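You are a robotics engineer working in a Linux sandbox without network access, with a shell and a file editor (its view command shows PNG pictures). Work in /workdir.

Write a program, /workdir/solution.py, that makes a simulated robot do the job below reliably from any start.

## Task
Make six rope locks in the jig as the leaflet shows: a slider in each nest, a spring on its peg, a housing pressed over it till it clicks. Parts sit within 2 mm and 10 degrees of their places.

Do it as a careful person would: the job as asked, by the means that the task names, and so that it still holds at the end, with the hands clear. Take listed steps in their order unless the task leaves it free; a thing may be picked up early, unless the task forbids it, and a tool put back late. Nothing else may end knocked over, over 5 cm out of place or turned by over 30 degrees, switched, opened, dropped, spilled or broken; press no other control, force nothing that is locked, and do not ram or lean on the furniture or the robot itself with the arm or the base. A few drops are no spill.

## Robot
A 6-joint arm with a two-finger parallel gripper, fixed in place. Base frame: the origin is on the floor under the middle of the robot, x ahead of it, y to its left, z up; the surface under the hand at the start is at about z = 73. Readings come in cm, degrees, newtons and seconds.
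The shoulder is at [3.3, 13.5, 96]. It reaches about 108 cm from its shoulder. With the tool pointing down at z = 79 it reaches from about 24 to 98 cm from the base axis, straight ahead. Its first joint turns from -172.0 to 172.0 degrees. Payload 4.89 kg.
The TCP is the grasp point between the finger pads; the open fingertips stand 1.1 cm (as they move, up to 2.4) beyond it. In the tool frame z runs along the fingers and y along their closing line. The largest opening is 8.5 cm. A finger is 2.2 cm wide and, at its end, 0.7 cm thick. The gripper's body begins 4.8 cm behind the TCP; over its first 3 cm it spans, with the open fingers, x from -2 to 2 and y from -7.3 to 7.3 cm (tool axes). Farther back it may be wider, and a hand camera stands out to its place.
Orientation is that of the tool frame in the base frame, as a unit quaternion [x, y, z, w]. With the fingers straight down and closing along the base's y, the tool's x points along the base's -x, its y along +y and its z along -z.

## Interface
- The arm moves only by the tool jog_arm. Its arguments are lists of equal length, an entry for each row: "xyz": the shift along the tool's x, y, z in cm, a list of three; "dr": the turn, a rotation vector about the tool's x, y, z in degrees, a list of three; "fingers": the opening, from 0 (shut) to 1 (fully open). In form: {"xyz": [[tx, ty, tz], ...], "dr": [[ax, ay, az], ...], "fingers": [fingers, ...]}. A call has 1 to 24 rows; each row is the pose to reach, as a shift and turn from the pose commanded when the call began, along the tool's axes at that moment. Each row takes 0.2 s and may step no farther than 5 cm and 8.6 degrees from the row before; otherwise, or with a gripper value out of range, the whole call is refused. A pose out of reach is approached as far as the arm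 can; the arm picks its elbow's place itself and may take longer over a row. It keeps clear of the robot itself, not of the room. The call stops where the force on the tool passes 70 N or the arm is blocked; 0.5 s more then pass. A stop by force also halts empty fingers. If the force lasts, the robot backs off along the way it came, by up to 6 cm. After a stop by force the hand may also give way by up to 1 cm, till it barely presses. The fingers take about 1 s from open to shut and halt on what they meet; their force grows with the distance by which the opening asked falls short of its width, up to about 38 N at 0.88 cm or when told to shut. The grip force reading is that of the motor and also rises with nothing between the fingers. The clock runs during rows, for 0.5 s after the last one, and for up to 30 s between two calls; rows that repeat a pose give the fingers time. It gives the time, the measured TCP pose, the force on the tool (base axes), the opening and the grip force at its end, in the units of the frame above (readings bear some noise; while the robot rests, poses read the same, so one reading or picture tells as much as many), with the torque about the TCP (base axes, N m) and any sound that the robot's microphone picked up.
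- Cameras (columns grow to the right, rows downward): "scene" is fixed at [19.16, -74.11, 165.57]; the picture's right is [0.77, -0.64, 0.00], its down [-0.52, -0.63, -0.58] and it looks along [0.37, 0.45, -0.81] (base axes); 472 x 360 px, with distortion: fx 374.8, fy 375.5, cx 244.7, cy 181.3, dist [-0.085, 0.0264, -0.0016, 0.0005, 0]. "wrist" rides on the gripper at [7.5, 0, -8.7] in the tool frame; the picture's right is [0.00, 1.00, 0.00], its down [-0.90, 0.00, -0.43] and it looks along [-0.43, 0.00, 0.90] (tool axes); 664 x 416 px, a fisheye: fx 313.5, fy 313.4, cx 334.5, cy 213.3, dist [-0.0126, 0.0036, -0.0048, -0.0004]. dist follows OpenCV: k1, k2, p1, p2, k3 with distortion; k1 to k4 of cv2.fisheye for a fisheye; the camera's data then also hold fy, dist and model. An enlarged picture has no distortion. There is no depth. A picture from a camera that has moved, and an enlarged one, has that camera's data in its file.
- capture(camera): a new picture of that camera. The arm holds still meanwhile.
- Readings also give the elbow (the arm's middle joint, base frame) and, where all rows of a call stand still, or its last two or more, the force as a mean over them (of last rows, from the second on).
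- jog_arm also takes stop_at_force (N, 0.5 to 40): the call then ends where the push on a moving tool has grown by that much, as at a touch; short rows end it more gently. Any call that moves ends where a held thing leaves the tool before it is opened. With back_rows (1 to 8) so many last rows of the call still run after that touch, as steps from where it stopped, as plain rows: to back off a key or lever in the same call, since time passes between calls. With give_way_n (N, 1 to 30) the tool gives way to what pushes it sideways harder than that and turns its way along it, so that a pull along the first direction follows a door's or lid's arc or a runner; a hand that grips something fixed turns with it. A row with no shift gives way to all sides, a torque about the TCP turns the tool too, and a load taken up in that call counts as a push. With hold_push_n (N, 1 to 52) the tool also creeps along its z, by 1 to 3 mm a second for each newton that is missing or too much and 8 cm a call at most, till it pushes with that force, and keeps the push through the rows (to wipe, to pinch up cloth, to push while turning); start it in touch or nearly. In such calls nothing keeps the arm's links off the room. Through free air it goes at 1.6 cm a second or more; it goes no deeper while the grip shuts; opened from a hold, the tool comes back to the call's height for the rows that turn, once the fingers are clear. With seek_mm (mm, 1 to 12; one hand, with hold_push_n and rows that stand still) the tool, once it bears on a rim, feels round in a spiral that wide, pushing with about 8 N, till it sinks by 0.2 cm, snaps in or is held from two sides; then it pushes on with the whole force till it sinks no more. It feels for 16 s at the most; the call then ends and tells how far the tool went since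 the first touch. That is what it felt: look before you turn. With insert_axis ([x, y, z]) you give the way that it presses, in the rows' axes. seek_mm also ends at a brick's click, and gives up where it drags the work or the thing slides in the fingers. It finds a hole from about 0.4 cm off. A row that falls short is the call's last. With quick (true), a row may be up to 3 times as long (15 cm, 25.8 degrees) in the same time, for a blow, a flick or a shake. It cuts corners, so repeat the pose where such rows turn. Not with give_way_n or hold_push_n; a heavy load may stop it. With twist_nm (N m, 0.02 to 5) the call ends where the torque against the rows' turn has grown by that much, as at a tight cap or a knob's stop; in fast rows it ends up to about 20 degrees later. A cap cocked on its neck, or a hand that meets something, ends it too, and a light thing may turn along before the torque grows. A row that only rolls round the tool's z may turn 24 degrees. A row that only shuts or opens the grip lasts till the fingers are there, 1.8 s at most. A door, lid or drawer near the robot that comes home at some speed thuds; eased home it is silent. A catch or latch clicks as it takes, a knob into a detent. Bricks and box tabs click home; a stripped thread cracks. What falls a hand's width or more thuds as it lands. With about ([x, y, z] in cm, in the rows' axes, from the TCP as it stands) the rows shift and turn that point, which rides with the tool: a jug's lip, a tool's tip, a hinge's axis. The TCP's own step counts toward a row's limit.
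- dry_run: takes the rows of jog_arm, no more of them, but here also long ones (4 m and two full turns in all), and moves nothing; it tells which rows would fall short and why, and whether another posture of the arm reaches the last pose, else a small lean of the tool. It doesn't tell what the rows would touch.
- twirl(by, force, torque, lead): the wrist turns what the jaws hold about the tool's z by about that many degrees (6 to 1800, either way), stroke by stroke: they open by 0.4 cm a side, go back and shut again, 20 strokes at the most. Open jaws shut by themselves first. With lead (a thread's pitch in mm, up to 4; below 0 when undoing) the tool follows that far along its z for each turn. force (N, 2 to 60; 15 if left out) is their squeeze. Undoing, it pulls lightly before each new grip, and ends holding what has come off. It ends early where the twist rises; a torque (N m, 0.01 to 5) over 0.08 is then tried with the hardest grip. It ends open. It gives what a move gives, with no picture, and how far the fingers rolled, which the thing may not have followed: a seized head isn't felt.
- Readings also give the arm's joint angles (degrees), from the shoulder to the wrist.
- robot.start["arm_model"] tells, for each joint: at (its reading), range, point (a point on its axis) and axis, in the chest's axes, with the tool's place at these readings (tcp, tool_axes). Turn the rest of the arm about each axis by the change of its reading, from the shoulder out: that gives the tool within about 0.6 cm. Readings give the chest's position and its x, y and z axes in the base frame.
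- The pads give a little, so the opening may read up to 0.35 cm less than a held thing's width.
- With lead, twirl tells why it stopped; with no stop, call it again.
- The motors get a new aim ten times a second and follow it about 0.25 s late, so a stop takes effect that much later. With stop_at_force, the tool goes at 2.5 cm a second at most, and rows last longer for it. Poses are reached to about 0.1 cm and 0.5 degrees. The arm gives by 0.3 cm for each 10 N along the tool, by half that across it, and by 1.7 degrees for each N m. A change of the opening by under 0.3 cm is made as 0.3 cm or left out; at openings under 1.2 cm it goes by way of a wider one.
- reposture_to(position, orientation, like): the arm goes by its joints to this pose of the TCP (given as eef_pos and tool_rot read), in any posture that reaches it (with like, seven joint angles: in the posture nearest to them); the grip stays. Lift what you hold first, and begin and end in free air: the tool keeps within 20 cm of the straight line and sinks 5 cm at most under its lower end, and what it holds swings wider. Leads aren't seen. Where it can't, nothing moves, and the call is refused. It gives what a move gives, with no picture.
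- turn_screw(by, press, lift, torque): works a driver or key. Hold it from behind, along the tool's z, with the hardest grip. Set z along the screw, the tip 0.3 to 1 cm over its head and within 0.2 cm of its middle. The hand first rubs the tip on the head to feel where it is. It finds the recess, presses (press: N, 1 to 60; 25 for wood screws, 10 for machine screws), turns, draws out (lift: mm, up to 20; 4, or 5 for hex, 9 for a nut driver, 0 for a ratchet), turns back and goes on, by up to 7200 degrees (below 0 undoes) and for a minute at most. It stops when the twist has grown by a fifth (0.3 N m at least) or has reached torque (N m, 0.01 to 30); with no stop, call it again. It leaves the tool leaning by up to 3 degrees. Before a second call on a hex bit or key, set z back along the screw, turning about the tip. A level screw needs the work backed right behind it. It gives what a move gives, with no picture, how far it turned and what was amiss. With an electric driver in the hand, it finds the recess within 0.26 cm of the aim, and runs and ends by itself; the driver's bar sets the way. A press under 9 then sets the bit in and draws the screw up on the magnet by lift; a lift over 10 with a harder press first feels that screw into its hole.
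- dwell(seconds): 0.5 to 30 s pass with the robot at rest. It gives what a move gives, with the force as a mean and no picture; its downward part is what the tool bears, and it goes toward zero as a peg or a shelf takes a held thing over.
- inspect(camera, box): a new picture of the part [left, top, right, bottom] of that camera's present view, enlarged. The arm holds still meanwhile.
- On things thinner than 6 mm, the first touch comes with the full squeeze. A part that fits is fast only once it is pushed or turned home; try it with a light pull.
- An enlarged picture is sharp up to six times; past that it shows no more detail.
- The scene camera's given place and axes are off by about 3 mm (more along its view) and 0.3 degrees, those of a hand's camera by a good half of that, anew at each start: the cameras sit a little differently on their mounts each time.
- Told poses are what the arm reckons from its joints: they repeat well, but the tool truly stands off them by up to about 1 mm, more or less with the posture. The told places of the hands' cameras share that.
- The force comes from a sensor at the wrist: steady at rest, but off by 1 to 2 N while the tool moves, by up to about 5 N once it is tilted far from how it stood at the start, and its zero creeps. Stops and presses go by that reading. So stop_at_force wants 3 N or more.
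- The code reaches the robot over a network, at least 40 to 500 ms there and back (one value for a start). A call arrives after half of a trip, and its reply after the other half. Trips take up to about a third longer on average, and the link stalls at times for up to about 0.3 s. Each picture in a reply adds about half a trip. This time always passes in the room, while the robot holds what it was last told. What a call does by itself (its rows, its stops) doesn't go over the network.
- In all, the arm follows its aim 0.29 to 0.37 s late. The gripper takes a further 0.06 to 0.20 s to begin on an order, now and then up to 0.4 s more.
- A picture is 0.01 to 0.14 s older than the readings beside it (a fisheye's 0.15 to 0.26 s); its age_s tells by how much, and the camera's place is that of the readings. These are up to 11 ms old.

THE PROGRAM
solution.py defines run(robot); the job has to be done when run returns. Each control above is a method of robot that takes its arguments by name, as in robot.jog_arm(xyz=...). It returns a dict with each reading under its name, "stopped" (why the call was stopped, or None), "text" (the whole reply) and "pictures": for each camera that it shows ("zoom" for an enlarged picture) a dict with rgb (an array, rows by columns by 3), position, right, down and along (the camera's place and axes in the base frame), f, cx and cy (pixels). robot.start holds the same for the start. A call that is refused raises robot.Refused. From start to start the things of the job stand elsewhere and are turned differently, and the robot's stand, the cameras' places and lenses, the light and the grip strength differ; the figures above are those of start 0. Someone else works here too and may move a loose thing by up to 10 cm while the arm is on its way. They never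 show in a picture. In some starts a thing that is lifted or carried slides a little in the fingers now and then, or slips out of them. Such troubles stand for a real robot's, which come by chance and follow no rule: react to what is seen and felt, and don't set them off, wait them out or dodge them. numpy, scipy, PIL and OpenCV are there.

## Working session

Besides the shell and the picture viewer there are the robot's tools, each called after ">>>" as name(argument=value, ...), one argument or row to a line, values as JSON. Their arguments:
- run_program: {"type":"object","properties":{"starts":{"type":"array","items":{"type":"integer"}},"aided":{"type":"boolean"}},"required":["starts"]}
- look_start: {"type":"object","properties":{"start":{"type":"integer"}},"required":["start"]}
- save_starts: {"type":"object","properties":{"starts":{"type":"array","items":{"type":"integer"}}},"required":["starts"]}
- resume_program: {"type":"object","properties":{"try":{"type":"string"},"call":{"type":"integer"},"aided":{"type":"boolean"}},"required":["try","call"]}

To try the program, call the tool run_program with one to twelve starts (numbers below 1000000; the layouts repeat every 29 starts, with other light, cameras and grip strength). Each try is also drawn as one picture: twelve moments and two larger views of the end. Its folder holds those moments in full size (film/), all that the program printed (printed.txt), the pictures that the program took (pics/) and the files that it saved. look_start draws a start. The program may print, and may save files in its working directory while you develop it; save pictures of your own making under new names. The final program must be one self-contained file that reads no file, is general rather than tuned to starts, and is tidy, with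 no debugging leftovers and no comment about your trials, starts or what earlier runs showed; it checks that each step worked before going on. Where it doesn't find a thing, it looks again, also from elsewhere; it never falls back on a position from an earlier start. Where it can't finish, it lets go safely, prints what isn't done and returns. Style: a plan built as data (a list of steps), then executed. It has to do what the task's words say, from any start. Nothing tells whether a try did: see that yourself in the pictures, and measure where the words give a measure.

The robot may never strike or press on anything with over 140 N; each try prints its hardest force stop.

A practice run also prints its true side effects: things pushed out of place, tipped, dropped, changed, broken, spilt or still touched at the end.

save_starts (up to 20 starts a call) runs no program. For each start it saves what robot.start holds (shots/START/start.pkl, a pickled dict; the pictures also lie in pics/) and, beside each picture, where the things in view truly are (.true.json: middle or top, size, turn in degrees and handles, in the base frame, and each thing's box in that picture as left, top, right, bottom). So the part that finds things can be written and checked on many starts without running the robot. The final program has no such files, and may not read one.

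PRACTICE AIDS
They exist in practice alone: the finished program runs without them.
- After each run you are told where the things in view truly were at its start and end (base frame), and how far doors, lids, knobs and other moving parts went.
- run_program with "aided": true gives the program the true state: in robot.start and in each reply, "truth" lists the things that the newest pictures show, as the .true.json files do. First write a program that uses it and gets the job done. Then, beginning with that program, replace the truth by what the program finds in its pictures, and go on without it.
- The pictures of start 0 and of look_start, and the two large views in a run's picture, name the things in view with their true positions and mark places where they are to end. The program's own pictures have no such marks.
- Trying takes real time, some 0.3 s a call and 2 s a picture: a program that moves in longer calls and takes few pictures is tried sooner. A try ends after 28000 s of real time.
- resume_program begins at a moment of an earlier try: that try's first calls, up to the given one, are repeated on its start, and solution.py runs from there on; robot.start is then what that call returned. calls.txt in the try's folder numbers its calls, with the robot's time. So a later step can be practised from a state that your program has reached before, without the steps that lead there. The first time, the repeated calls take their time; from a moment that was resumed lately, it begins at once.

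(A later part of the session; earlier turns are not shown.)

```bash
cd /workdir; ls; wc -l src/*.py dev/tail.py; cat dev/build.sh; cat src/00_head.py src/10_shapes.py
```

```text
dev
pics
runs
shots
solution.py
src
start0
   96 src/00_head.py
  156 src/10_shapes.py
  320 src/20_vision.py
  184 src/30_arm.py
  328 src/40_bench.py
  221 src/50_planner.py
  478 src/60_job.py
   63 dev/tail.py
 1846 total
#!/bin/bash
cd /workdir; cat src/*.py dev/tail.py > dev/sol.py; python -m py_compile dev/sol.py && cp dev/sol.py solution.py
"""Assemble six rope locks in the jig: sliders first, then springs, then housings.

Things are found by fitting outline models to pictures of the hand's camera. A part that
lies flat, leans or stands far off is first set down upright on a free spot of the table.
Lengths are in cm, angles in degrees, poses are 4 x 4 matrices in the base frame.
A part's own frame has x along its length, y up as it sits in the jig, z through its faces.
"""
import itertools
from dataclasses import dataclass
from functools import cached_property, lru_cache

import cv2
import numpy as np
from scipy.spatial.transform import Rotation

TABLE_GUESS = 73.0
UP = np.array([0.0, 0.0, 1.0])


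class Setback(Exception):
    """An action did not work out; the step may be tried again."""


# ---------------------------------------------------------------- poses

def unit(v):
    v = np.asarray(v, float)
    return v / np.maximum(np.linalg.norm(v, axis=-1, keepdims=True), 1e-12)


def frame(axes=np.eye(3), origin=(0, 0, 0)):
    pose = np.eye(4)
    pose[:3, :3], pose[:3, 3] = axes, origin
    return pose


def shift(x=0.0, y=0.0, z=0.0):
    return frame(origin=(x, y, z))


def turn(axis, degrees):
    axis = np.eye(3)["xyz".index(axis)] if isinstance(axis, str) else unit(axis)
    return frame(cv2.Rodrigues(axis * np.radians(degrees))[0])


def inverse(pose):
    return frame(pose[:3, :3].T, -pose[:3, :3].T @ pose[:3, 3])


def place(pose, points):
    return np.asarray(points, float) @ pose[:3, :3].T + pose[:3, 3]


def nudged(pose, step):
    """The pose shifted by step[:3] and turned by the rotation vector step[3:] about its origin."""
    return frame(cv2.Rodrigues(np.asarray(step[3:], float))[0] @ pose[:3, :3], pose[:3, 3] + step[:3])


def raised(pose, height):
    return shift(z=height) @ pose


def angle_between(a, b):
    return np.degrees(np.arccos(np.clip(unit(a) @ unit(b), -1, 1)))


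def heading(v):
    return np.degrees(np.arctan2(v[1], v[0]))


def level(degrees):
    return np.array([np.cos(np.radians(degrees)), np.sin(np.radians(degrees)), 0.0])


def wrapped(degrees):
    return (degrees + 180) % 360 - 180


def gap(a, b):
    """Distance and angle between two poses."""
    cosine = (np.trace(a[:3, :3].T @ b[:3, :3]) - 1) / 2
    return np.linalg.norm(a[:3, 3] - b[:3, 3]), np.degrees(np.arccos(np.clip(cosine, -1, 1)))


def blend(a, b, share):
    rotvec = Rotation.from_matrix(b[:3, :3] @ a[:3, :3].T).as_rotvec()
    return nudged(a, share * np.r_[b[:3, 3] - a[:3, 3], rotvec])


def apart(a, b):
    """Horizontal distance between two poses."""
    return np.linalg.norm(a[:2, 3] - b[:2, 3])


STANDING = turn("x", 90)


# ---------------------------------------------------------------- shapes

def arc(centre, radii, start, stop, power=2.0):
    angles = np.radians(np.linspace(start, stop, 40))
    c, s = np.cos(angles), np.sin(angles)
    return centre + np.c_[np.sign(c) * abs(c) ** (2 / power), np.sign(s) * abs(s) ** (2 / power)] * radii


def mirrored(right_half):
    return np.vstack([right_half, right_half[::-1] * [-1, 1]])


def rectangle(x, y, length, width):
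    return np.array([[1, -1], [1, 1], [-1, 1], [-1, -1]]) * [length / 2, width / 2] + [x, y]


def circle(x, y, radius):
    return arc([x, y], radius, 0, 351)


class Slab:
    """An outline with holes, all counter-clockwise, drawn out along z from low to high."""
    CELL = 0.02

    def __init__(self, outline, low, high, holes=(), rounding=0.0, spacing=0.1, creases=()):
        self.outline, self.holes, self.creases = outline, holes, np.reshape(creases, (-1, 2))
        self.low, self.high, self.rounding, self.spacing = low, high, rounding, spacing
        rims = [self._sample(loop) for loop in [outline] + [hole[::-1] for hole in holes]]
        self.rim, self.normal = (np.vstack([rim[k] for rim in rims]) for k in (0, 1))
        starts = np.cumsum([0] + [len(rim[0]) for rim in rims])
        self.following = np.concatenate([np.roll(np.arange(a, b), -1) for a, b in zip(starts, starts[1:])])
        self.in_hole = np.arange(len(self.rim)) >= starts[1]
        self.corner = outline.min(0) - 0.1
        self.solid = np.zeros(np.ceil((outline.max(0) + 0.1 - self.corner) / self.CELL).astype(int)[::-1], np.uint8)
        for loop, value in [(outline, 1)] + [(hole, 0) for hole in holes]:
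            cv2.fillPoly(self.solid, [np.round((loop - self.corner) / self.CELL).astype(np.int32)], value)
        self.solid = cv2.erode(self.solid, np.ones((5, 5), np.uint8))

    def _sample(self, loop):
        closed = np.vstack([loop, loop[:1]])
        run = np.r_[0, np.cumsum(np.linalg.norm(np.diff(closed, axis=0), axis=1))]
        count = int(run[-1] / self.spacing)
        stations = (np.arange(count) + 0.5) * run[-1] / count

        def at(s):
            return np.c_[np.interp(s % run[-1], run, closed[:, 0]), np.interp(s % run[-1], run, closed[:, 1])]
        tangent = unit(at(stations + 0.03) - at(stations - 0.03))
        return at(stations), np.c_[tangent[:, 1], -tangent[:, 0]]

    def _hidden(self, points, eye):
        rays = unit(eye - points)
        faces = np.where(rays[:, 2] > 0, self.high - self.rounding, self.low + self.rounding)
        to_face = (faces - points[:, 2]) / (rays[:, 2] + 1e-9)
        depth = np.clip(to_face, 0, 3.0)[:, None, None] * np.linspace(0.12, 1, 8)[:, None]
        cells = ((points[:, None, :2] + depth * rays[:, None, :2] - self.corner) / self.CELL).astype(int)
        cells = np.clip(cells, 0, np.array(self.solid.shape[::-1]) - 1)
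        return self.solid[cells[..., 1], cells[..., 0]].any(1) & (to_face > 0.01)

    def edges(self, eye):
        """Silhouette points seen from the eye and, for each, the direction away from the material."""
        r, count = self.rounding, len(self.rim)
        core = np.c_[self.rim - r * self.normal, np.zeros(count)]
        normal = np.c_[self.normal, np.zeros(count)]
        tangent = np.c_[-normal[:, 1], normal[:, 0], np.zeros(count)]
        wall_seen = np.sum(normal * (eye - core), 1) > 0
        points, tangents, away = [], [], []
        for side, z in ((1, self.high - r), (-1, self.low + r)):
            chosen = wall_seen != (side * (eye[2] - z) > 0)
            points.append(core[chosen] + z * UP)
            tangents.append(tangent[chosen])
            away.append(normal[chosen] + side * UP)
        turning = np.flatnonzero(wall_seen != wall_seen[self.following])
        smooth = np.sum(normal[turning] * normal[self.following[turning]], 1) > 0.9
        turning = turning[smooth & ~self.in_hole[turning]]
        for z in np.arange(self.low + r + 0.05, self.high - r, self.spacing):
            points.append(core[turning] + z * UP)
            tangents.append(np.tile(UP, (len(turning), 1)))
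            away.append(normal[turning])
            outward = unit(np.c_[-np.sign(self.creases[:, 0]), np.sign(self.creases[:, 1]), 0 * self.creases[:, 0]])
            points.append(np.c_[self.creases, np.full(len(outward), z)] - r * outward)
            tangents.append(np.tile(UP, (len(outward), 1)))
            away.append(outward)
        points, tangents, away = np.vstack(points), np.vstack(tangents), np.vstack(away)
        across = unit(np.cross(tangents, eye - points))
        across *= np.sign(np.sum(across * away, 1))[:, None]
        points = points + r * across
        length = np.linalg.norm(np.cross(tangents, unit(eye - points)), axis=1)
        shown = ~self._hidden(points, eye) & (length > 0.4)
        return points[shown], across[shown]

    def corners(self):
        return np.vstack([np.c_[self.outline, np.full(len(self.outline), z)] for z in (self.low, self.high)])

    def cloud(self):
        """Points all over the faces and the outer wall."""
        face = np.argwhere(self.solid[::5, ::5])[:, ::-1] * 5 * self.CELL + self.corner
        wall = self.rim[~self.in_hole]
        layers = np.linspace(self.low, self.high, int((self.high - self.low) / 0.1) + 2)
        return np.vstack([np.c_[face, np.full(len(face), z)] for z in (self.low, self.high)]
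                         + [np.c_[wall, np.full(len(wall), z)] for z in layers])


class Shape:
    """A thing made of slabs: those in `seen` are fitted to pictures, all of them are obstacles."""

    def __init__(self, name, seen, unseen=(), axes=np.eye(4)):
        self.name, self.seen, self.slabs, self.axes = name, list(seen), list(seen) + list(unseen), axes
        self.hull = place(axes, np.vstack([slab.corners() for slab in self.slabs]))
        self.cloud = place(axes, np.vstack([slab.cloud() for slab in self.slabs]))
        self.half = self.hull.max(0)

    def edges(self, eye):
        found = [slab.edges(eye @ self.axes[:3, :3]) for slab in self.seen]
        return (place(self.axes, np.vstack([f[k] for f in found])) for k in (0, 1))

    def bottom(self, pose):
        return place(pose, self.hull)[:, 2].min()


def frames_on_board(spots, outer, inner, low, high):
    return [Slab(rectangle(x, y, *outer), low, high, [rectangle(x, y, *inner)], spacing=0.15) for x, y in spots]


def rack(name, outer, inner):
    spots = itertools.product((-3.1, 3.1), (-5.6, 0, 5.6))
    board = Slab(rectangle(0, 0, 13.2, 16.4), 0, 1.2, spacing=0.3)
    return Shape(name, [board] + frames_on_board(spots, outer, inner, 1.2, 1.8))


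SLOT_FLOOR = 0.11
SLIDER = Shape("slider", [Slab(
    mirrored(np.vstack([arc([0.9, -0.4], 0.9, -90, 0), arc([0.69, 0.19], 1.11, 0, 90),
                        [[0.365, 1.3], [0.365, SLOT_FLOOR]]])),
    -0.33, 0.33, [circle(x, 0.05, 0.395) for x in (-0.96, 0.96)], rounding=0.05,
    creases=[(-0.38, 1.285), (0.38, 1.285)])])
HOUSING = Shape("housing", [Slab(
    mirrored(np.vstack([np.maximum(arc([0, -0.02], [2.1, 1.45], -90, 0, 2.7), [0, -1.42]),
                        arc([0, -0.02], [2.1, 1.44], 0, 90, 2.7)])),
    -0.555, 0.555, [circle(x, -0.395, 0.393) for x in (-0.96, 0.96)]
    + [rectangle(x, -0.325, 0.17, 0.79) for x in (-0.3, 0.3)], rounding=0.07)])
SPRING = Shape("spring", [Slab(circle(0, 0, 0.3), -1.05, 1.05)], axes=turn("x", -90))

PLATE, NEST_TOP = 1.0, 1.8
NESTS = [(x, y) for y in (2.8, -2.8) for x in (6.4, 0.0, -6.4)]
BOLTS = list(itertools.product((-11.05, 11.05), (-4.45, 4.45)))
NEST_WALLS = Shape("nests", [Slab(rectangle(x, y, 4.49, 1.53), PLATE, NEST_TOP) for x, y in NESTS])
NEST = Shape("nest", [Slab(rectangle(0, 0, 4.49, 1.53), PLATE, NEST_TOP)])
JIG = Shape("jig", NEST_WALLS.seen + [Slab(rectangle(0, 0, 24.65, 11.65), 0, PLATE, spacing=0.2)],
            [Slab(circle(x, y, 0.66), PLATE, PLATE + 0.6) for x, y in BOLTS])
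RACKS = [rack("housing rack", (5.0, 1.9), (4.35, 1.27)), rack("slider rack", (4.4, 1.4), (3.75, 0.76))]
PEG_BAR = Shape("peg bar", [Slab(rectangle(0, 0, 4.8, 20.4), 0, 1.0, spacing=0.3)],
                [Slab(circle(0, y, 0.16), 1.0, 1.9) for y in np.arange(-2.5, 3) * 3.26])

LEAFLET = Shape("leaflet", [Slab(rectangle(0, 14.85, 42, 29.7), -0.3, 0, spacing=0.4)], axes=turn("x", 63.3))
LETTERING = np.c_[rectangle(0, -5.0, 7.4, 0.9), np.full(4, PLATE)]
```

```bash
cd /workdir; cat src/20_vision.py
```

```text
# ---------------------------------------------------------------- pictures

def camera_pose(picture):
    axes = np.column_stack([picture[k] for k in ("right", "down", "along")])
    u, _, vt = np.linalg.svd(axes)
    return frame(u @ vt, picture["position"])


def sample(image, pixels):
    pixels = np.ascontiguousarray(pixels, np.float32)
    values = cv2.remap(image, pixels.reshape(len(pixels), -1, 2), None, cv2.INTER_LINEAR,
                       borderMode=cv2.BORDER_REPLICATE)
    return values.reshape(pixels.shape[:-1] + image.shape[2:])


class View:
    """An enlarged picture with its camera; `free` is 0 where the hand hides the room."""

    def __init__(self, picture, correction, blinds=()):
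        self.told = camera_pose(picture)
        self.pose = self.told @ correction
        self.focal, self.centre = picture["f"], np.array([picture["cx"], picture["cy"]])
        self.image = cv2.GaussianBlur(picture["rgb"].astype(np.float32), (0, 0), 0.8)
        self.free = np.ones(self.image.shape[:2], np.uint8)
        self.free[:3], self.free[-3:], self.free[:, :3], self.free[:, -3:] = 0, 0, 0, 0
        for corners in blinds:
            self.paint(self.free, corners, 0)

    @property
    def eye(self):
        return self.pose[:3, 3]

    def project(self, points):
        local = (np.asarray(points) - self.eye) @ self.pose[:3, :3]
        return self.centre + self.focal * local[..., :2] / np.maximum(local[..., 2:], 0.5)

    def cast(self, pixels, height):
        """The points at that height which the pixels show."""
        pixels = np.asarray(pixels, float)
        rays = np.concatenate([(pixels - self.centre) / self.focal, np.ones_like(pixels[..., :1])], -1)
        rays = rays @ self.pose[:3, :3].T
        return self.eye + rays * (height - self.eye[2]) / np.minimum(rays[..., 2:], -0.1)

    def scale(self, point):
        """Pixels for each cm at that point."""
        return self.focal / max((point - self.eye) @ self.pose[:3, 2], 1.0)

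    def paint(self, mask, points, value, grow=0):
        """Fill the outline of the convex body of these points, as far as it lies before the camera."""
        depth = (points - self.eye) @ self.pose[:3, 2] - 2.0
        before, behind = depth > 0, depth <= 0
        if not before.any():
            return
        share = (depth[before, None] / (depth[before, None] - depth[behind]))[..., None]
        cuts = points[before, None] * (1 - share) + points[behind] * share
        points = np.vstack([points[before], cuts.reshape(-1, 3)])
        hull = cv2.convexHull(np.round(self.project(points)).astype(np.int32))
        cv2.fillConvexPoly(mask, hull, value)
        if grow >= 1:
            cv2.polylines(mask, [hull], True, value, int(2 * grow))

    def shows(self, points, mask=None):
        pixels = np.clip(np.round(self.project(points)).astype(int), 0, np.array(self.free.shape[::-1]) - 1)
        return (self.free if mask is None else mask)[pixels[..., 1], pixels[..., 0]] > 0

    @cached_property
    def typical_scale(self):
        return self.scale(self.cast(np.array(self.free.shape[::-1]) / 2, TABLE_GUESS + 1))

    @cached_property
    def busy(self):
        """From 0 where the picture is plain to 1 at edges and fine texture."""
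        shade = np.log(self.image.mean(2) + 20)
        slope = np.hypot(cv2.Sobel(shade, cv2.CV_32F, 1, 0), cv2.Sobel(shade, cv2.CV_32F, 0, 1)) / 8
        floor = 2 * float(np.median(slope))
        return cv2.dilate(np.clip((slope - floor) / max(0.02, 1.5 * floor), 0, 1), np.ones((3, 3)))

    @cached_property
    def glitter(self):
        """High where the picture is busy and also shows something slim and brighter than its ground."""
        shade, shrink = np.log(self.image + 20), min(1.0, 24 / self.typical_scale)
        small = cv2.resize(shade, None, fx=shrink, fy=shrink, interpolation=cv2.INTER_AREA)
        disc = cv2.getStructuringElement(cv2.MORPH_ELLIPSE, (int(0.95 * shrink * self.typical_scale) | 1,) * 2)
        excess = (shade - cv2.resize(cv2.morphologyEx(small, cv2.MORPH_OPEN, disc), shade.shape[1::-1])).max(2)
        floor = float(np.median(excess))
        return np.minimum(self.busy, np.clip((excess - 1.5 * floor) / max(0.05, 2 * floor), 0, 1))

    def outline(self, shape, pose):
        """The shape's silhouette points in the base frame, with their outward directions."""
        points, away = shape.edges(place(inverse(pose), self.eye))
        return place(pose, points), away @ pose[:3, :3].T


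# ---------------------------------------------------------------- coarse search

class EdgeMap:
    """How strongly a view shows edges of each direction, on a grid in a level plane."""
    DIRECTIONS = 8

    def __init__(self, view, height, cell, mask=None, reach=55.0):
        self.view, self.height, self.cell = view, height, cell
        rows, columns = view.free.shape
        footprint = view.cast([[0, 0], [columns, 0], [0, rows], [columns, rows]], height)[:, :2]
        middle = view.cast([columns / 2, rows / 2], height)
        self.corner = np.maximum(footprint.min(0), middle[:2] - reach)
        size = np.ceil((np.minimum(footprint.max(0), middle[:2] + reach) - self.corner) / cell).astype(int)
        x, y = np.meshgrid(*(self.corner[k] + (np.arange(2 * size[k]) - 0.5) * cell / 2 for k in (0, 1)))
        points = np.dstack([x, y, np.full_like(x, height)])
        blur = max(0.3, 0.2 * cell * view.scale(middle))
        colour = np.log(sample(cv2.GaussianBlur(view.image, (0, 0), blur), view.project(points)) + 20)
        shown = cv2.erode(view.shows(points, mask).astype(np.uint8), np.ones((3, 3), np.uint8)) > 0
        gx, gy = (cv2.Sobel(colour, cv2.CV_32F, *d, scale=1 / 8) for d in ((1, 0), (0, 1)))
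        xx, yy, xy = (gx * gx).mean(2), (gy * gy).mean(2), (gx * gy).mean(2)
        power = np.sqrt((xx - yy) ** 2 + 4 * xy ** 2) + 1e-12
        floor = np.median(np.sqrt(power[shown])) if shown.any() else 0.0
        strength = np.clip((np.sqrt(power) - 2 * floor) / max(0.03, 4 * floor), 0, 1) * shown
        self.maps = np.empty((self.DIRECTIONS, size[1], size[0]), np.float32)
        for k in range(self.DIRECTIONS):
            double = 2 * np.pi * k / self.DIRECTIONS
            agree = ((xx - yy) * np.cos(double) + 2 * xy * np.sin(double)) / power
            response = np.where(shown, strength * np.clip(2.5 * agree - 1.2, 0, 1), 0.25).astype(np.float32)
            response = cv2.dilate(response, np.ones((3, 3), np.uint8))
            self.maps[k] = cv2.resize(response, tuple(size), interpolation=cv2.INTER_AREA)
        self.maps -= 0.6 * self.maps.min(0)

    def _flat(self, points):
        eye = self.view.eye
        return (eye + (points - eye) * (self.height - eye[2]) / (points[..., 2:] - eye[2]))[..., :2]

    def match(self, shape, pose, span, most=90):
        """The best score of the shape within a level shift of `span`, and its pose there."""
        points, away = self.view.outline(shape, pose)
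        stride = len(points) // most + 1
        points, away = points[::stride], away[::stride]
        flat = self._flat(points)
        tangent = self._flat(points + 0.01 * np.cross(away, unit(self.view.eye - points))) - flat
        kinds = np.round(np.arctan2(tangent[:, 0], -tangent[:, 1]) / np.pi * self.DIRECTIONS).astype(int)
        cells = np.round((flat - self.corner) / self.cell).astype(int)
        reach = int(np.ceil(span / self.cell))
        low, high = cells.min(0) - reach, cells.max(0) + reach + 1
        window = self._window(low, high)
        patches = np.lib.stride_tricks.sliding_window_view(window, (2 * reach + 1,) * 2, axis=(1, 2))
        cells -= low + reach
        scores = patches[kinds % self.DIRECTIONS, cells[:, 1], cells[:, 0]].mean(0)
        row, column = np.unravel_index(scores.argmax(), scores.shape)
        stretch = self.cell * (self.view.eye[2] - pose[2, 3]) / (self.view.eye[2] - self.height)
        return scores[row, column], shift((column - reach) * stretch, (row - reach) * stretch) @ pose

    def _window(self, low, high):
        size = np.array(self.maps.shape[:0:-1])
        if (low >= 0).all() and (high <= size).all():
            return self.maps[:, low[1]:high[1], low[0]:high[0]]
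        window = np.full((self.DIRECTIONS, *(high - low)[::-1]), 0.1, np.float32)
        a, b = np.maximum(low, 0), np.minimum(high, size)
        if (b > a).all():
            window[:, a[1] - low[1]:b[1] - low[1], a[0] - low[0]:b[0] - low[0]] = self.maps[:, a[1]:b[1], a[0]:b[0]]
        return window


# ---------------------------------------------------------------- fine fit

@dataclass
class Contacts:
    """Silhouette points of a model beside the edges that a picture shows near them."""
    points: np.ndarray
    normals: np.ndarray
    targets: np.ndarray
    weights: np.ndarray
    share: float


def find_edges(view, shape, pose, reach, screen=None):
    """Look across the shape's silhouette, up to `reach` cm each way, for an edge in the picture."""
    points, away = view.outline(shape, pose)
    shown = view.shows(points + reach * away) & view.shows(points - reach * away)
    if screen:
        shown &= ~screen(view.eye, points)
    share = shown.mean() if len(shown) else 0.0
    if shown.sum() < 6:
        return Contacts(np.zeros((0, 3)), np.zeros((0, 2)), np.zeros((0, 2)), np.zeros(0), share)
    points, away = points[shown], away[shown]
    pixels = view.project(points)
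    tangents = unit(view.project(points + 0.01 * np.cross(away, unit(view.eye - points))) - pixels)
    normals = np.c_[tangents[:, 1], -tangents[:, 0]]
    normals *= np.sign(np.sum(normals * (view.project(points + 0.01 * away) - pixels), 1))[:, None]
    scale = view.scale(pose[:3, 3])
    half = int(max(2.5, reach * scale)) + 2
    steps, sideways = np.arange(-half, half + 1), np.array([-1, 0, 1]) * max(1.0, 0.025 * scale)
    strips = sample(view.image, pixels[:, None, None] + steps[:, None, None] * normals[:, None, None]
                    + sideways[:, None] * tangents[:, None, None])
    profile = strips.mean(2)
    slope = np.sqrt(((profile[:, 2:] - profile[:, :-2]) ** 2).mean(2)) / 2
    slant = np.sqrt(((strips[:, 1:-1, 2] - strips[:, 1:-1, 0]) ** 2).mean(2)) / (2 * sideways[2])
    contrast = np.maximum(slope - 1.5 * slant, 0) / (profile[:, 1:-1].mean(2) + 20)
    peaks = (slope[:, 1:-1] >= slope[:, :-2]) & (slope[:, 1:-1] > slope[:, 2:])
    merit = peaks * np.sqrt(contrast[:, 1:-1]) * (1 - 0.5 * (steps[2:-2] / half) ** 2)
    rows, best = np.arange(len(points)), merit.argmax(1) + 1
    before, peak, after = (slope[rows, best + k] for k in (-1, 0, 1))
    offsets = steps[best + 1] + np.clip(0.5 * (before - after) / np.minimum(before - 2 * peak + after, -1e-6), -1, 1)
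    weights = np.clip((contrast[rows, best] - 0.004) / 0.014, 0, 1) * (merit.max(1) > 0)
    return Contacts(points, normals, pixels + offsets[:, None] * normals, weights, share)


def residuals(view, contacts, origin):
    """Edge offsets in cm and their derivatives by a shift and a turn about the origin."""
    local = (contacts.points - view.eye) @ view.pose[:3, :3]
    offsets = np.sum((contacts.targets - view.project(contacts.points)) * contacts.normals, 1)
    along = -np.sum(contacts.normals * local[:, :2], 1) / local[:, 2]
    by_shift = np.c_[contacts.normals, along] @ view.pose[:3, :3].T
    return offsets * local[:, 2] / view.focal, np.c_[by_shift, np.cross(contacts.points - origin, by_shift)]


def trust(contacts, offsets, width):
    return contacts.weights / (1 + (offsets / width) ** 2) ** 2


def slack(sideways, height, lean, yaw):
    """How far a fit may stray from its first guess."""
    return np.r_[sideways, sideways, height, np.radians([lean, lean, yaw])]


@dataclass
class Fit:
    pose: np.ndarray
    score: float
    share: float

    @property
    def credit(self):
        """The score, lowered where the views show little of the thing."""
        return self.score * np.interp(self.share, [0.5, 1.0, 1.6], [0.3, 0.88, 1.0])


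def fit(views, shape, guess, prior, reaches=(0.2, 0.12, 0.06, 0.04), screen=None):
    """Refine a pose by the edges in the views; the score is the part of the silhouette that they bear out.

    The first view is the reference; each of the others may be off by a small shift of its own.
    `screen` tells which points are hidden from an eye.
    """
    play = [0.003 * np.linalg.norm(view.eye - guess[:3, 3]) for view in views[1:]]
    prior = np.diag(np.r_[prior, np.repeat(play, 3)] ** -2.0)
    step, noise = np.zeros(len(prior)), 0.04
    for reach in reaches:
        rows, shares = [], []
        for k, view in enumerate(views):
            own = np.eye(3, len(step), 3 + 3 * k) * (k > 0)
            pose = shift(*own @ step) @ nudged(guess, step[:6])
            contacts = find_edges(view, shape, pose, reach, screen)
            offsets, slopes = residuals(view, contacts, pose[:3, 3])
            rows.append((offsets, slopes @ np.eye(6, len(step)) + slopes[:, :3] @ own, contacts.weights))
            shares.append(contacts.share)
        offsets, slopes, weights = map(np.concatenate, zip(*rows))
        change = np.zeros(len(step))
        for width in (reach, 0.6 * reach, 0.4 * reach):
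            weight = weights / (1 + ((offsets - slopes @ change) / width) ** 2) ** 2 / noise ** 2
            change = np.linalg.solve(slopes.T * weight @ slopes + prior, slopes.T * weight @ offsets - prior @ step)
        step += change
    borne = weights / (1 + ((offsets - slopes @ change) / 0.035) ** 4)
    return Fit(nudged(guess, step[:6]), borne.mean() if len(borne) else 0.0, sum(shares))


def find_coil(view, pose, span, mask):
    """The spring shows as a glittering patch on a plain ground; its best place within `span` at the pose's height."""
    scale = view.scale(pose[:3, 3])
    outline = cv2.convexHull(view.project(place(pose, SPRING.hull)).astype(np.float32))[:, 0]
    rim, reach = int(0.1 * scale) + 8, int(span * scale) + 1
    corner = np.floor(outline.min(0)).astype(int) - rim
    size = np.ceil(outline.max(0)).astype(int) + rim - corner
    if not view.shows(pose[:3, 3] + [[0, 0, 0], pose[:3, 1], -pose[:3, 1]]).any():
        return Fit(pose, 0.0, 0.0)
    outside = np.ones(size[::-1], np.uint8)
    cv2.fillConvexPoly(outside, np.round((outline - corner) * 16).astype(np.int32), 0, shift=4)
    distance = cv2.distanceTransform(outside, cv2.DIST_L2, 3)
    move = np.float32([[1, 0, reach - corner[0]], [0, 1, reach - corner[1]]])
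    valid, busy = (cv2.warpAffine(image, move, tuple(size + 2 * reach)) for image in
                   (np.float32(mask), view.glitter * mask))
    means = []
    for kernel, doubt, guess in ((distance <= 2, 0.25, 0.3), ((distance > 3) & (distance < rim - 1), 0.1, 0.5)):
        kernel = np.float32(kernel / kernel.sum())
        seen, total = (cv2.matchTemplate(image, kernel, cv2.TM_CCORR) for image in (valid, busy))
        means.append((total + doubt * guess * (1 - seen)) / (seen + doubt * (1 - seen)))
    scores = cv2.GaussianBlur(means[0] - means[1], (0, 0), 1.0)
    row, column = np.unravel_index(scores.argmax(), scores.shape)
    centre = view.cast(view.project(pose[:3, 3]) + [column - reach, row - reach], pose[2, 3])
    found = frame(pose[:3, :3], centre)
    return Fit(found, scores[row, column], view.shows(place(found, SPRING.cloud[::7])).mean())


def calibrate(views, jig):
    """Fit the jig's pose and the camera's true seat on the hand to views from several sides."""
    jig, seen = shift(*jig[:3, 3]) @ turn("z", heading(jig[:3, 0])), []
    for view in views:
        view.pose = view.told
        rough = EdgeMap(view, jig[2, 3] + NEST_TOP, 0.08).match(NEST_WALLS, jig, 1.5, 300)[1]
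        seen.append(fit([view], NEST_WALLS, rough, slack(1, 0.5, 0.1, 2), (0.2, 0.15, 0.1, 0.06)).pose)
    correction, step = np.eye(4), np.zeros(12)
    prior = np.diag(1 / np.r_[5, 5, 5, 0.001, 0.001, 0.2, 0.25, 0.25, 0.25, 0.004, 0.004, 0.004] ** 2)
    for reach in (None, None, 0.1, 0.06, 0.06):
        pose = nudged(jig, step[:6])
        normal, right = prior.copy(), -prior @ step
        for view, apparent in zip(views, seen):
            if reach is None:
                view.pose = view.told
                contacts = find_edges(view, NEST_WALLS, apparent, 0.06)
                contacts.points = place(pose @ inverse(apparent), contacts.points)
            view.pose = view.told @ correction
            if reach is not None:
                contacts = find_edges(view, NEST_WALLS, pose, reach)
            offsets, by_jig = residuals(view, contacts, pose[:3, 3])
            by_eye = -residuals(view, contacts, view.eye)[1]
            slopes = np.c_[by_jig, by_eye[:, :3] @ view.pose[:3, :3], by_eye[:, 3:] @ view.pose[:3, :3]]
            weight = trust(contacts, offsets, reach or 9.0) / 0.15 ** 2
            normal += slopes.T * weight @ slopes
            right += slopes.T * weight @ offsets
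        step += np.linalg.solve(normal, right)
        correction = nudged(np.eye(4), step[6:])
    for view in views:
        view.pose = view.told @ correction
    return nudged(jig, step[:6]), correction
```

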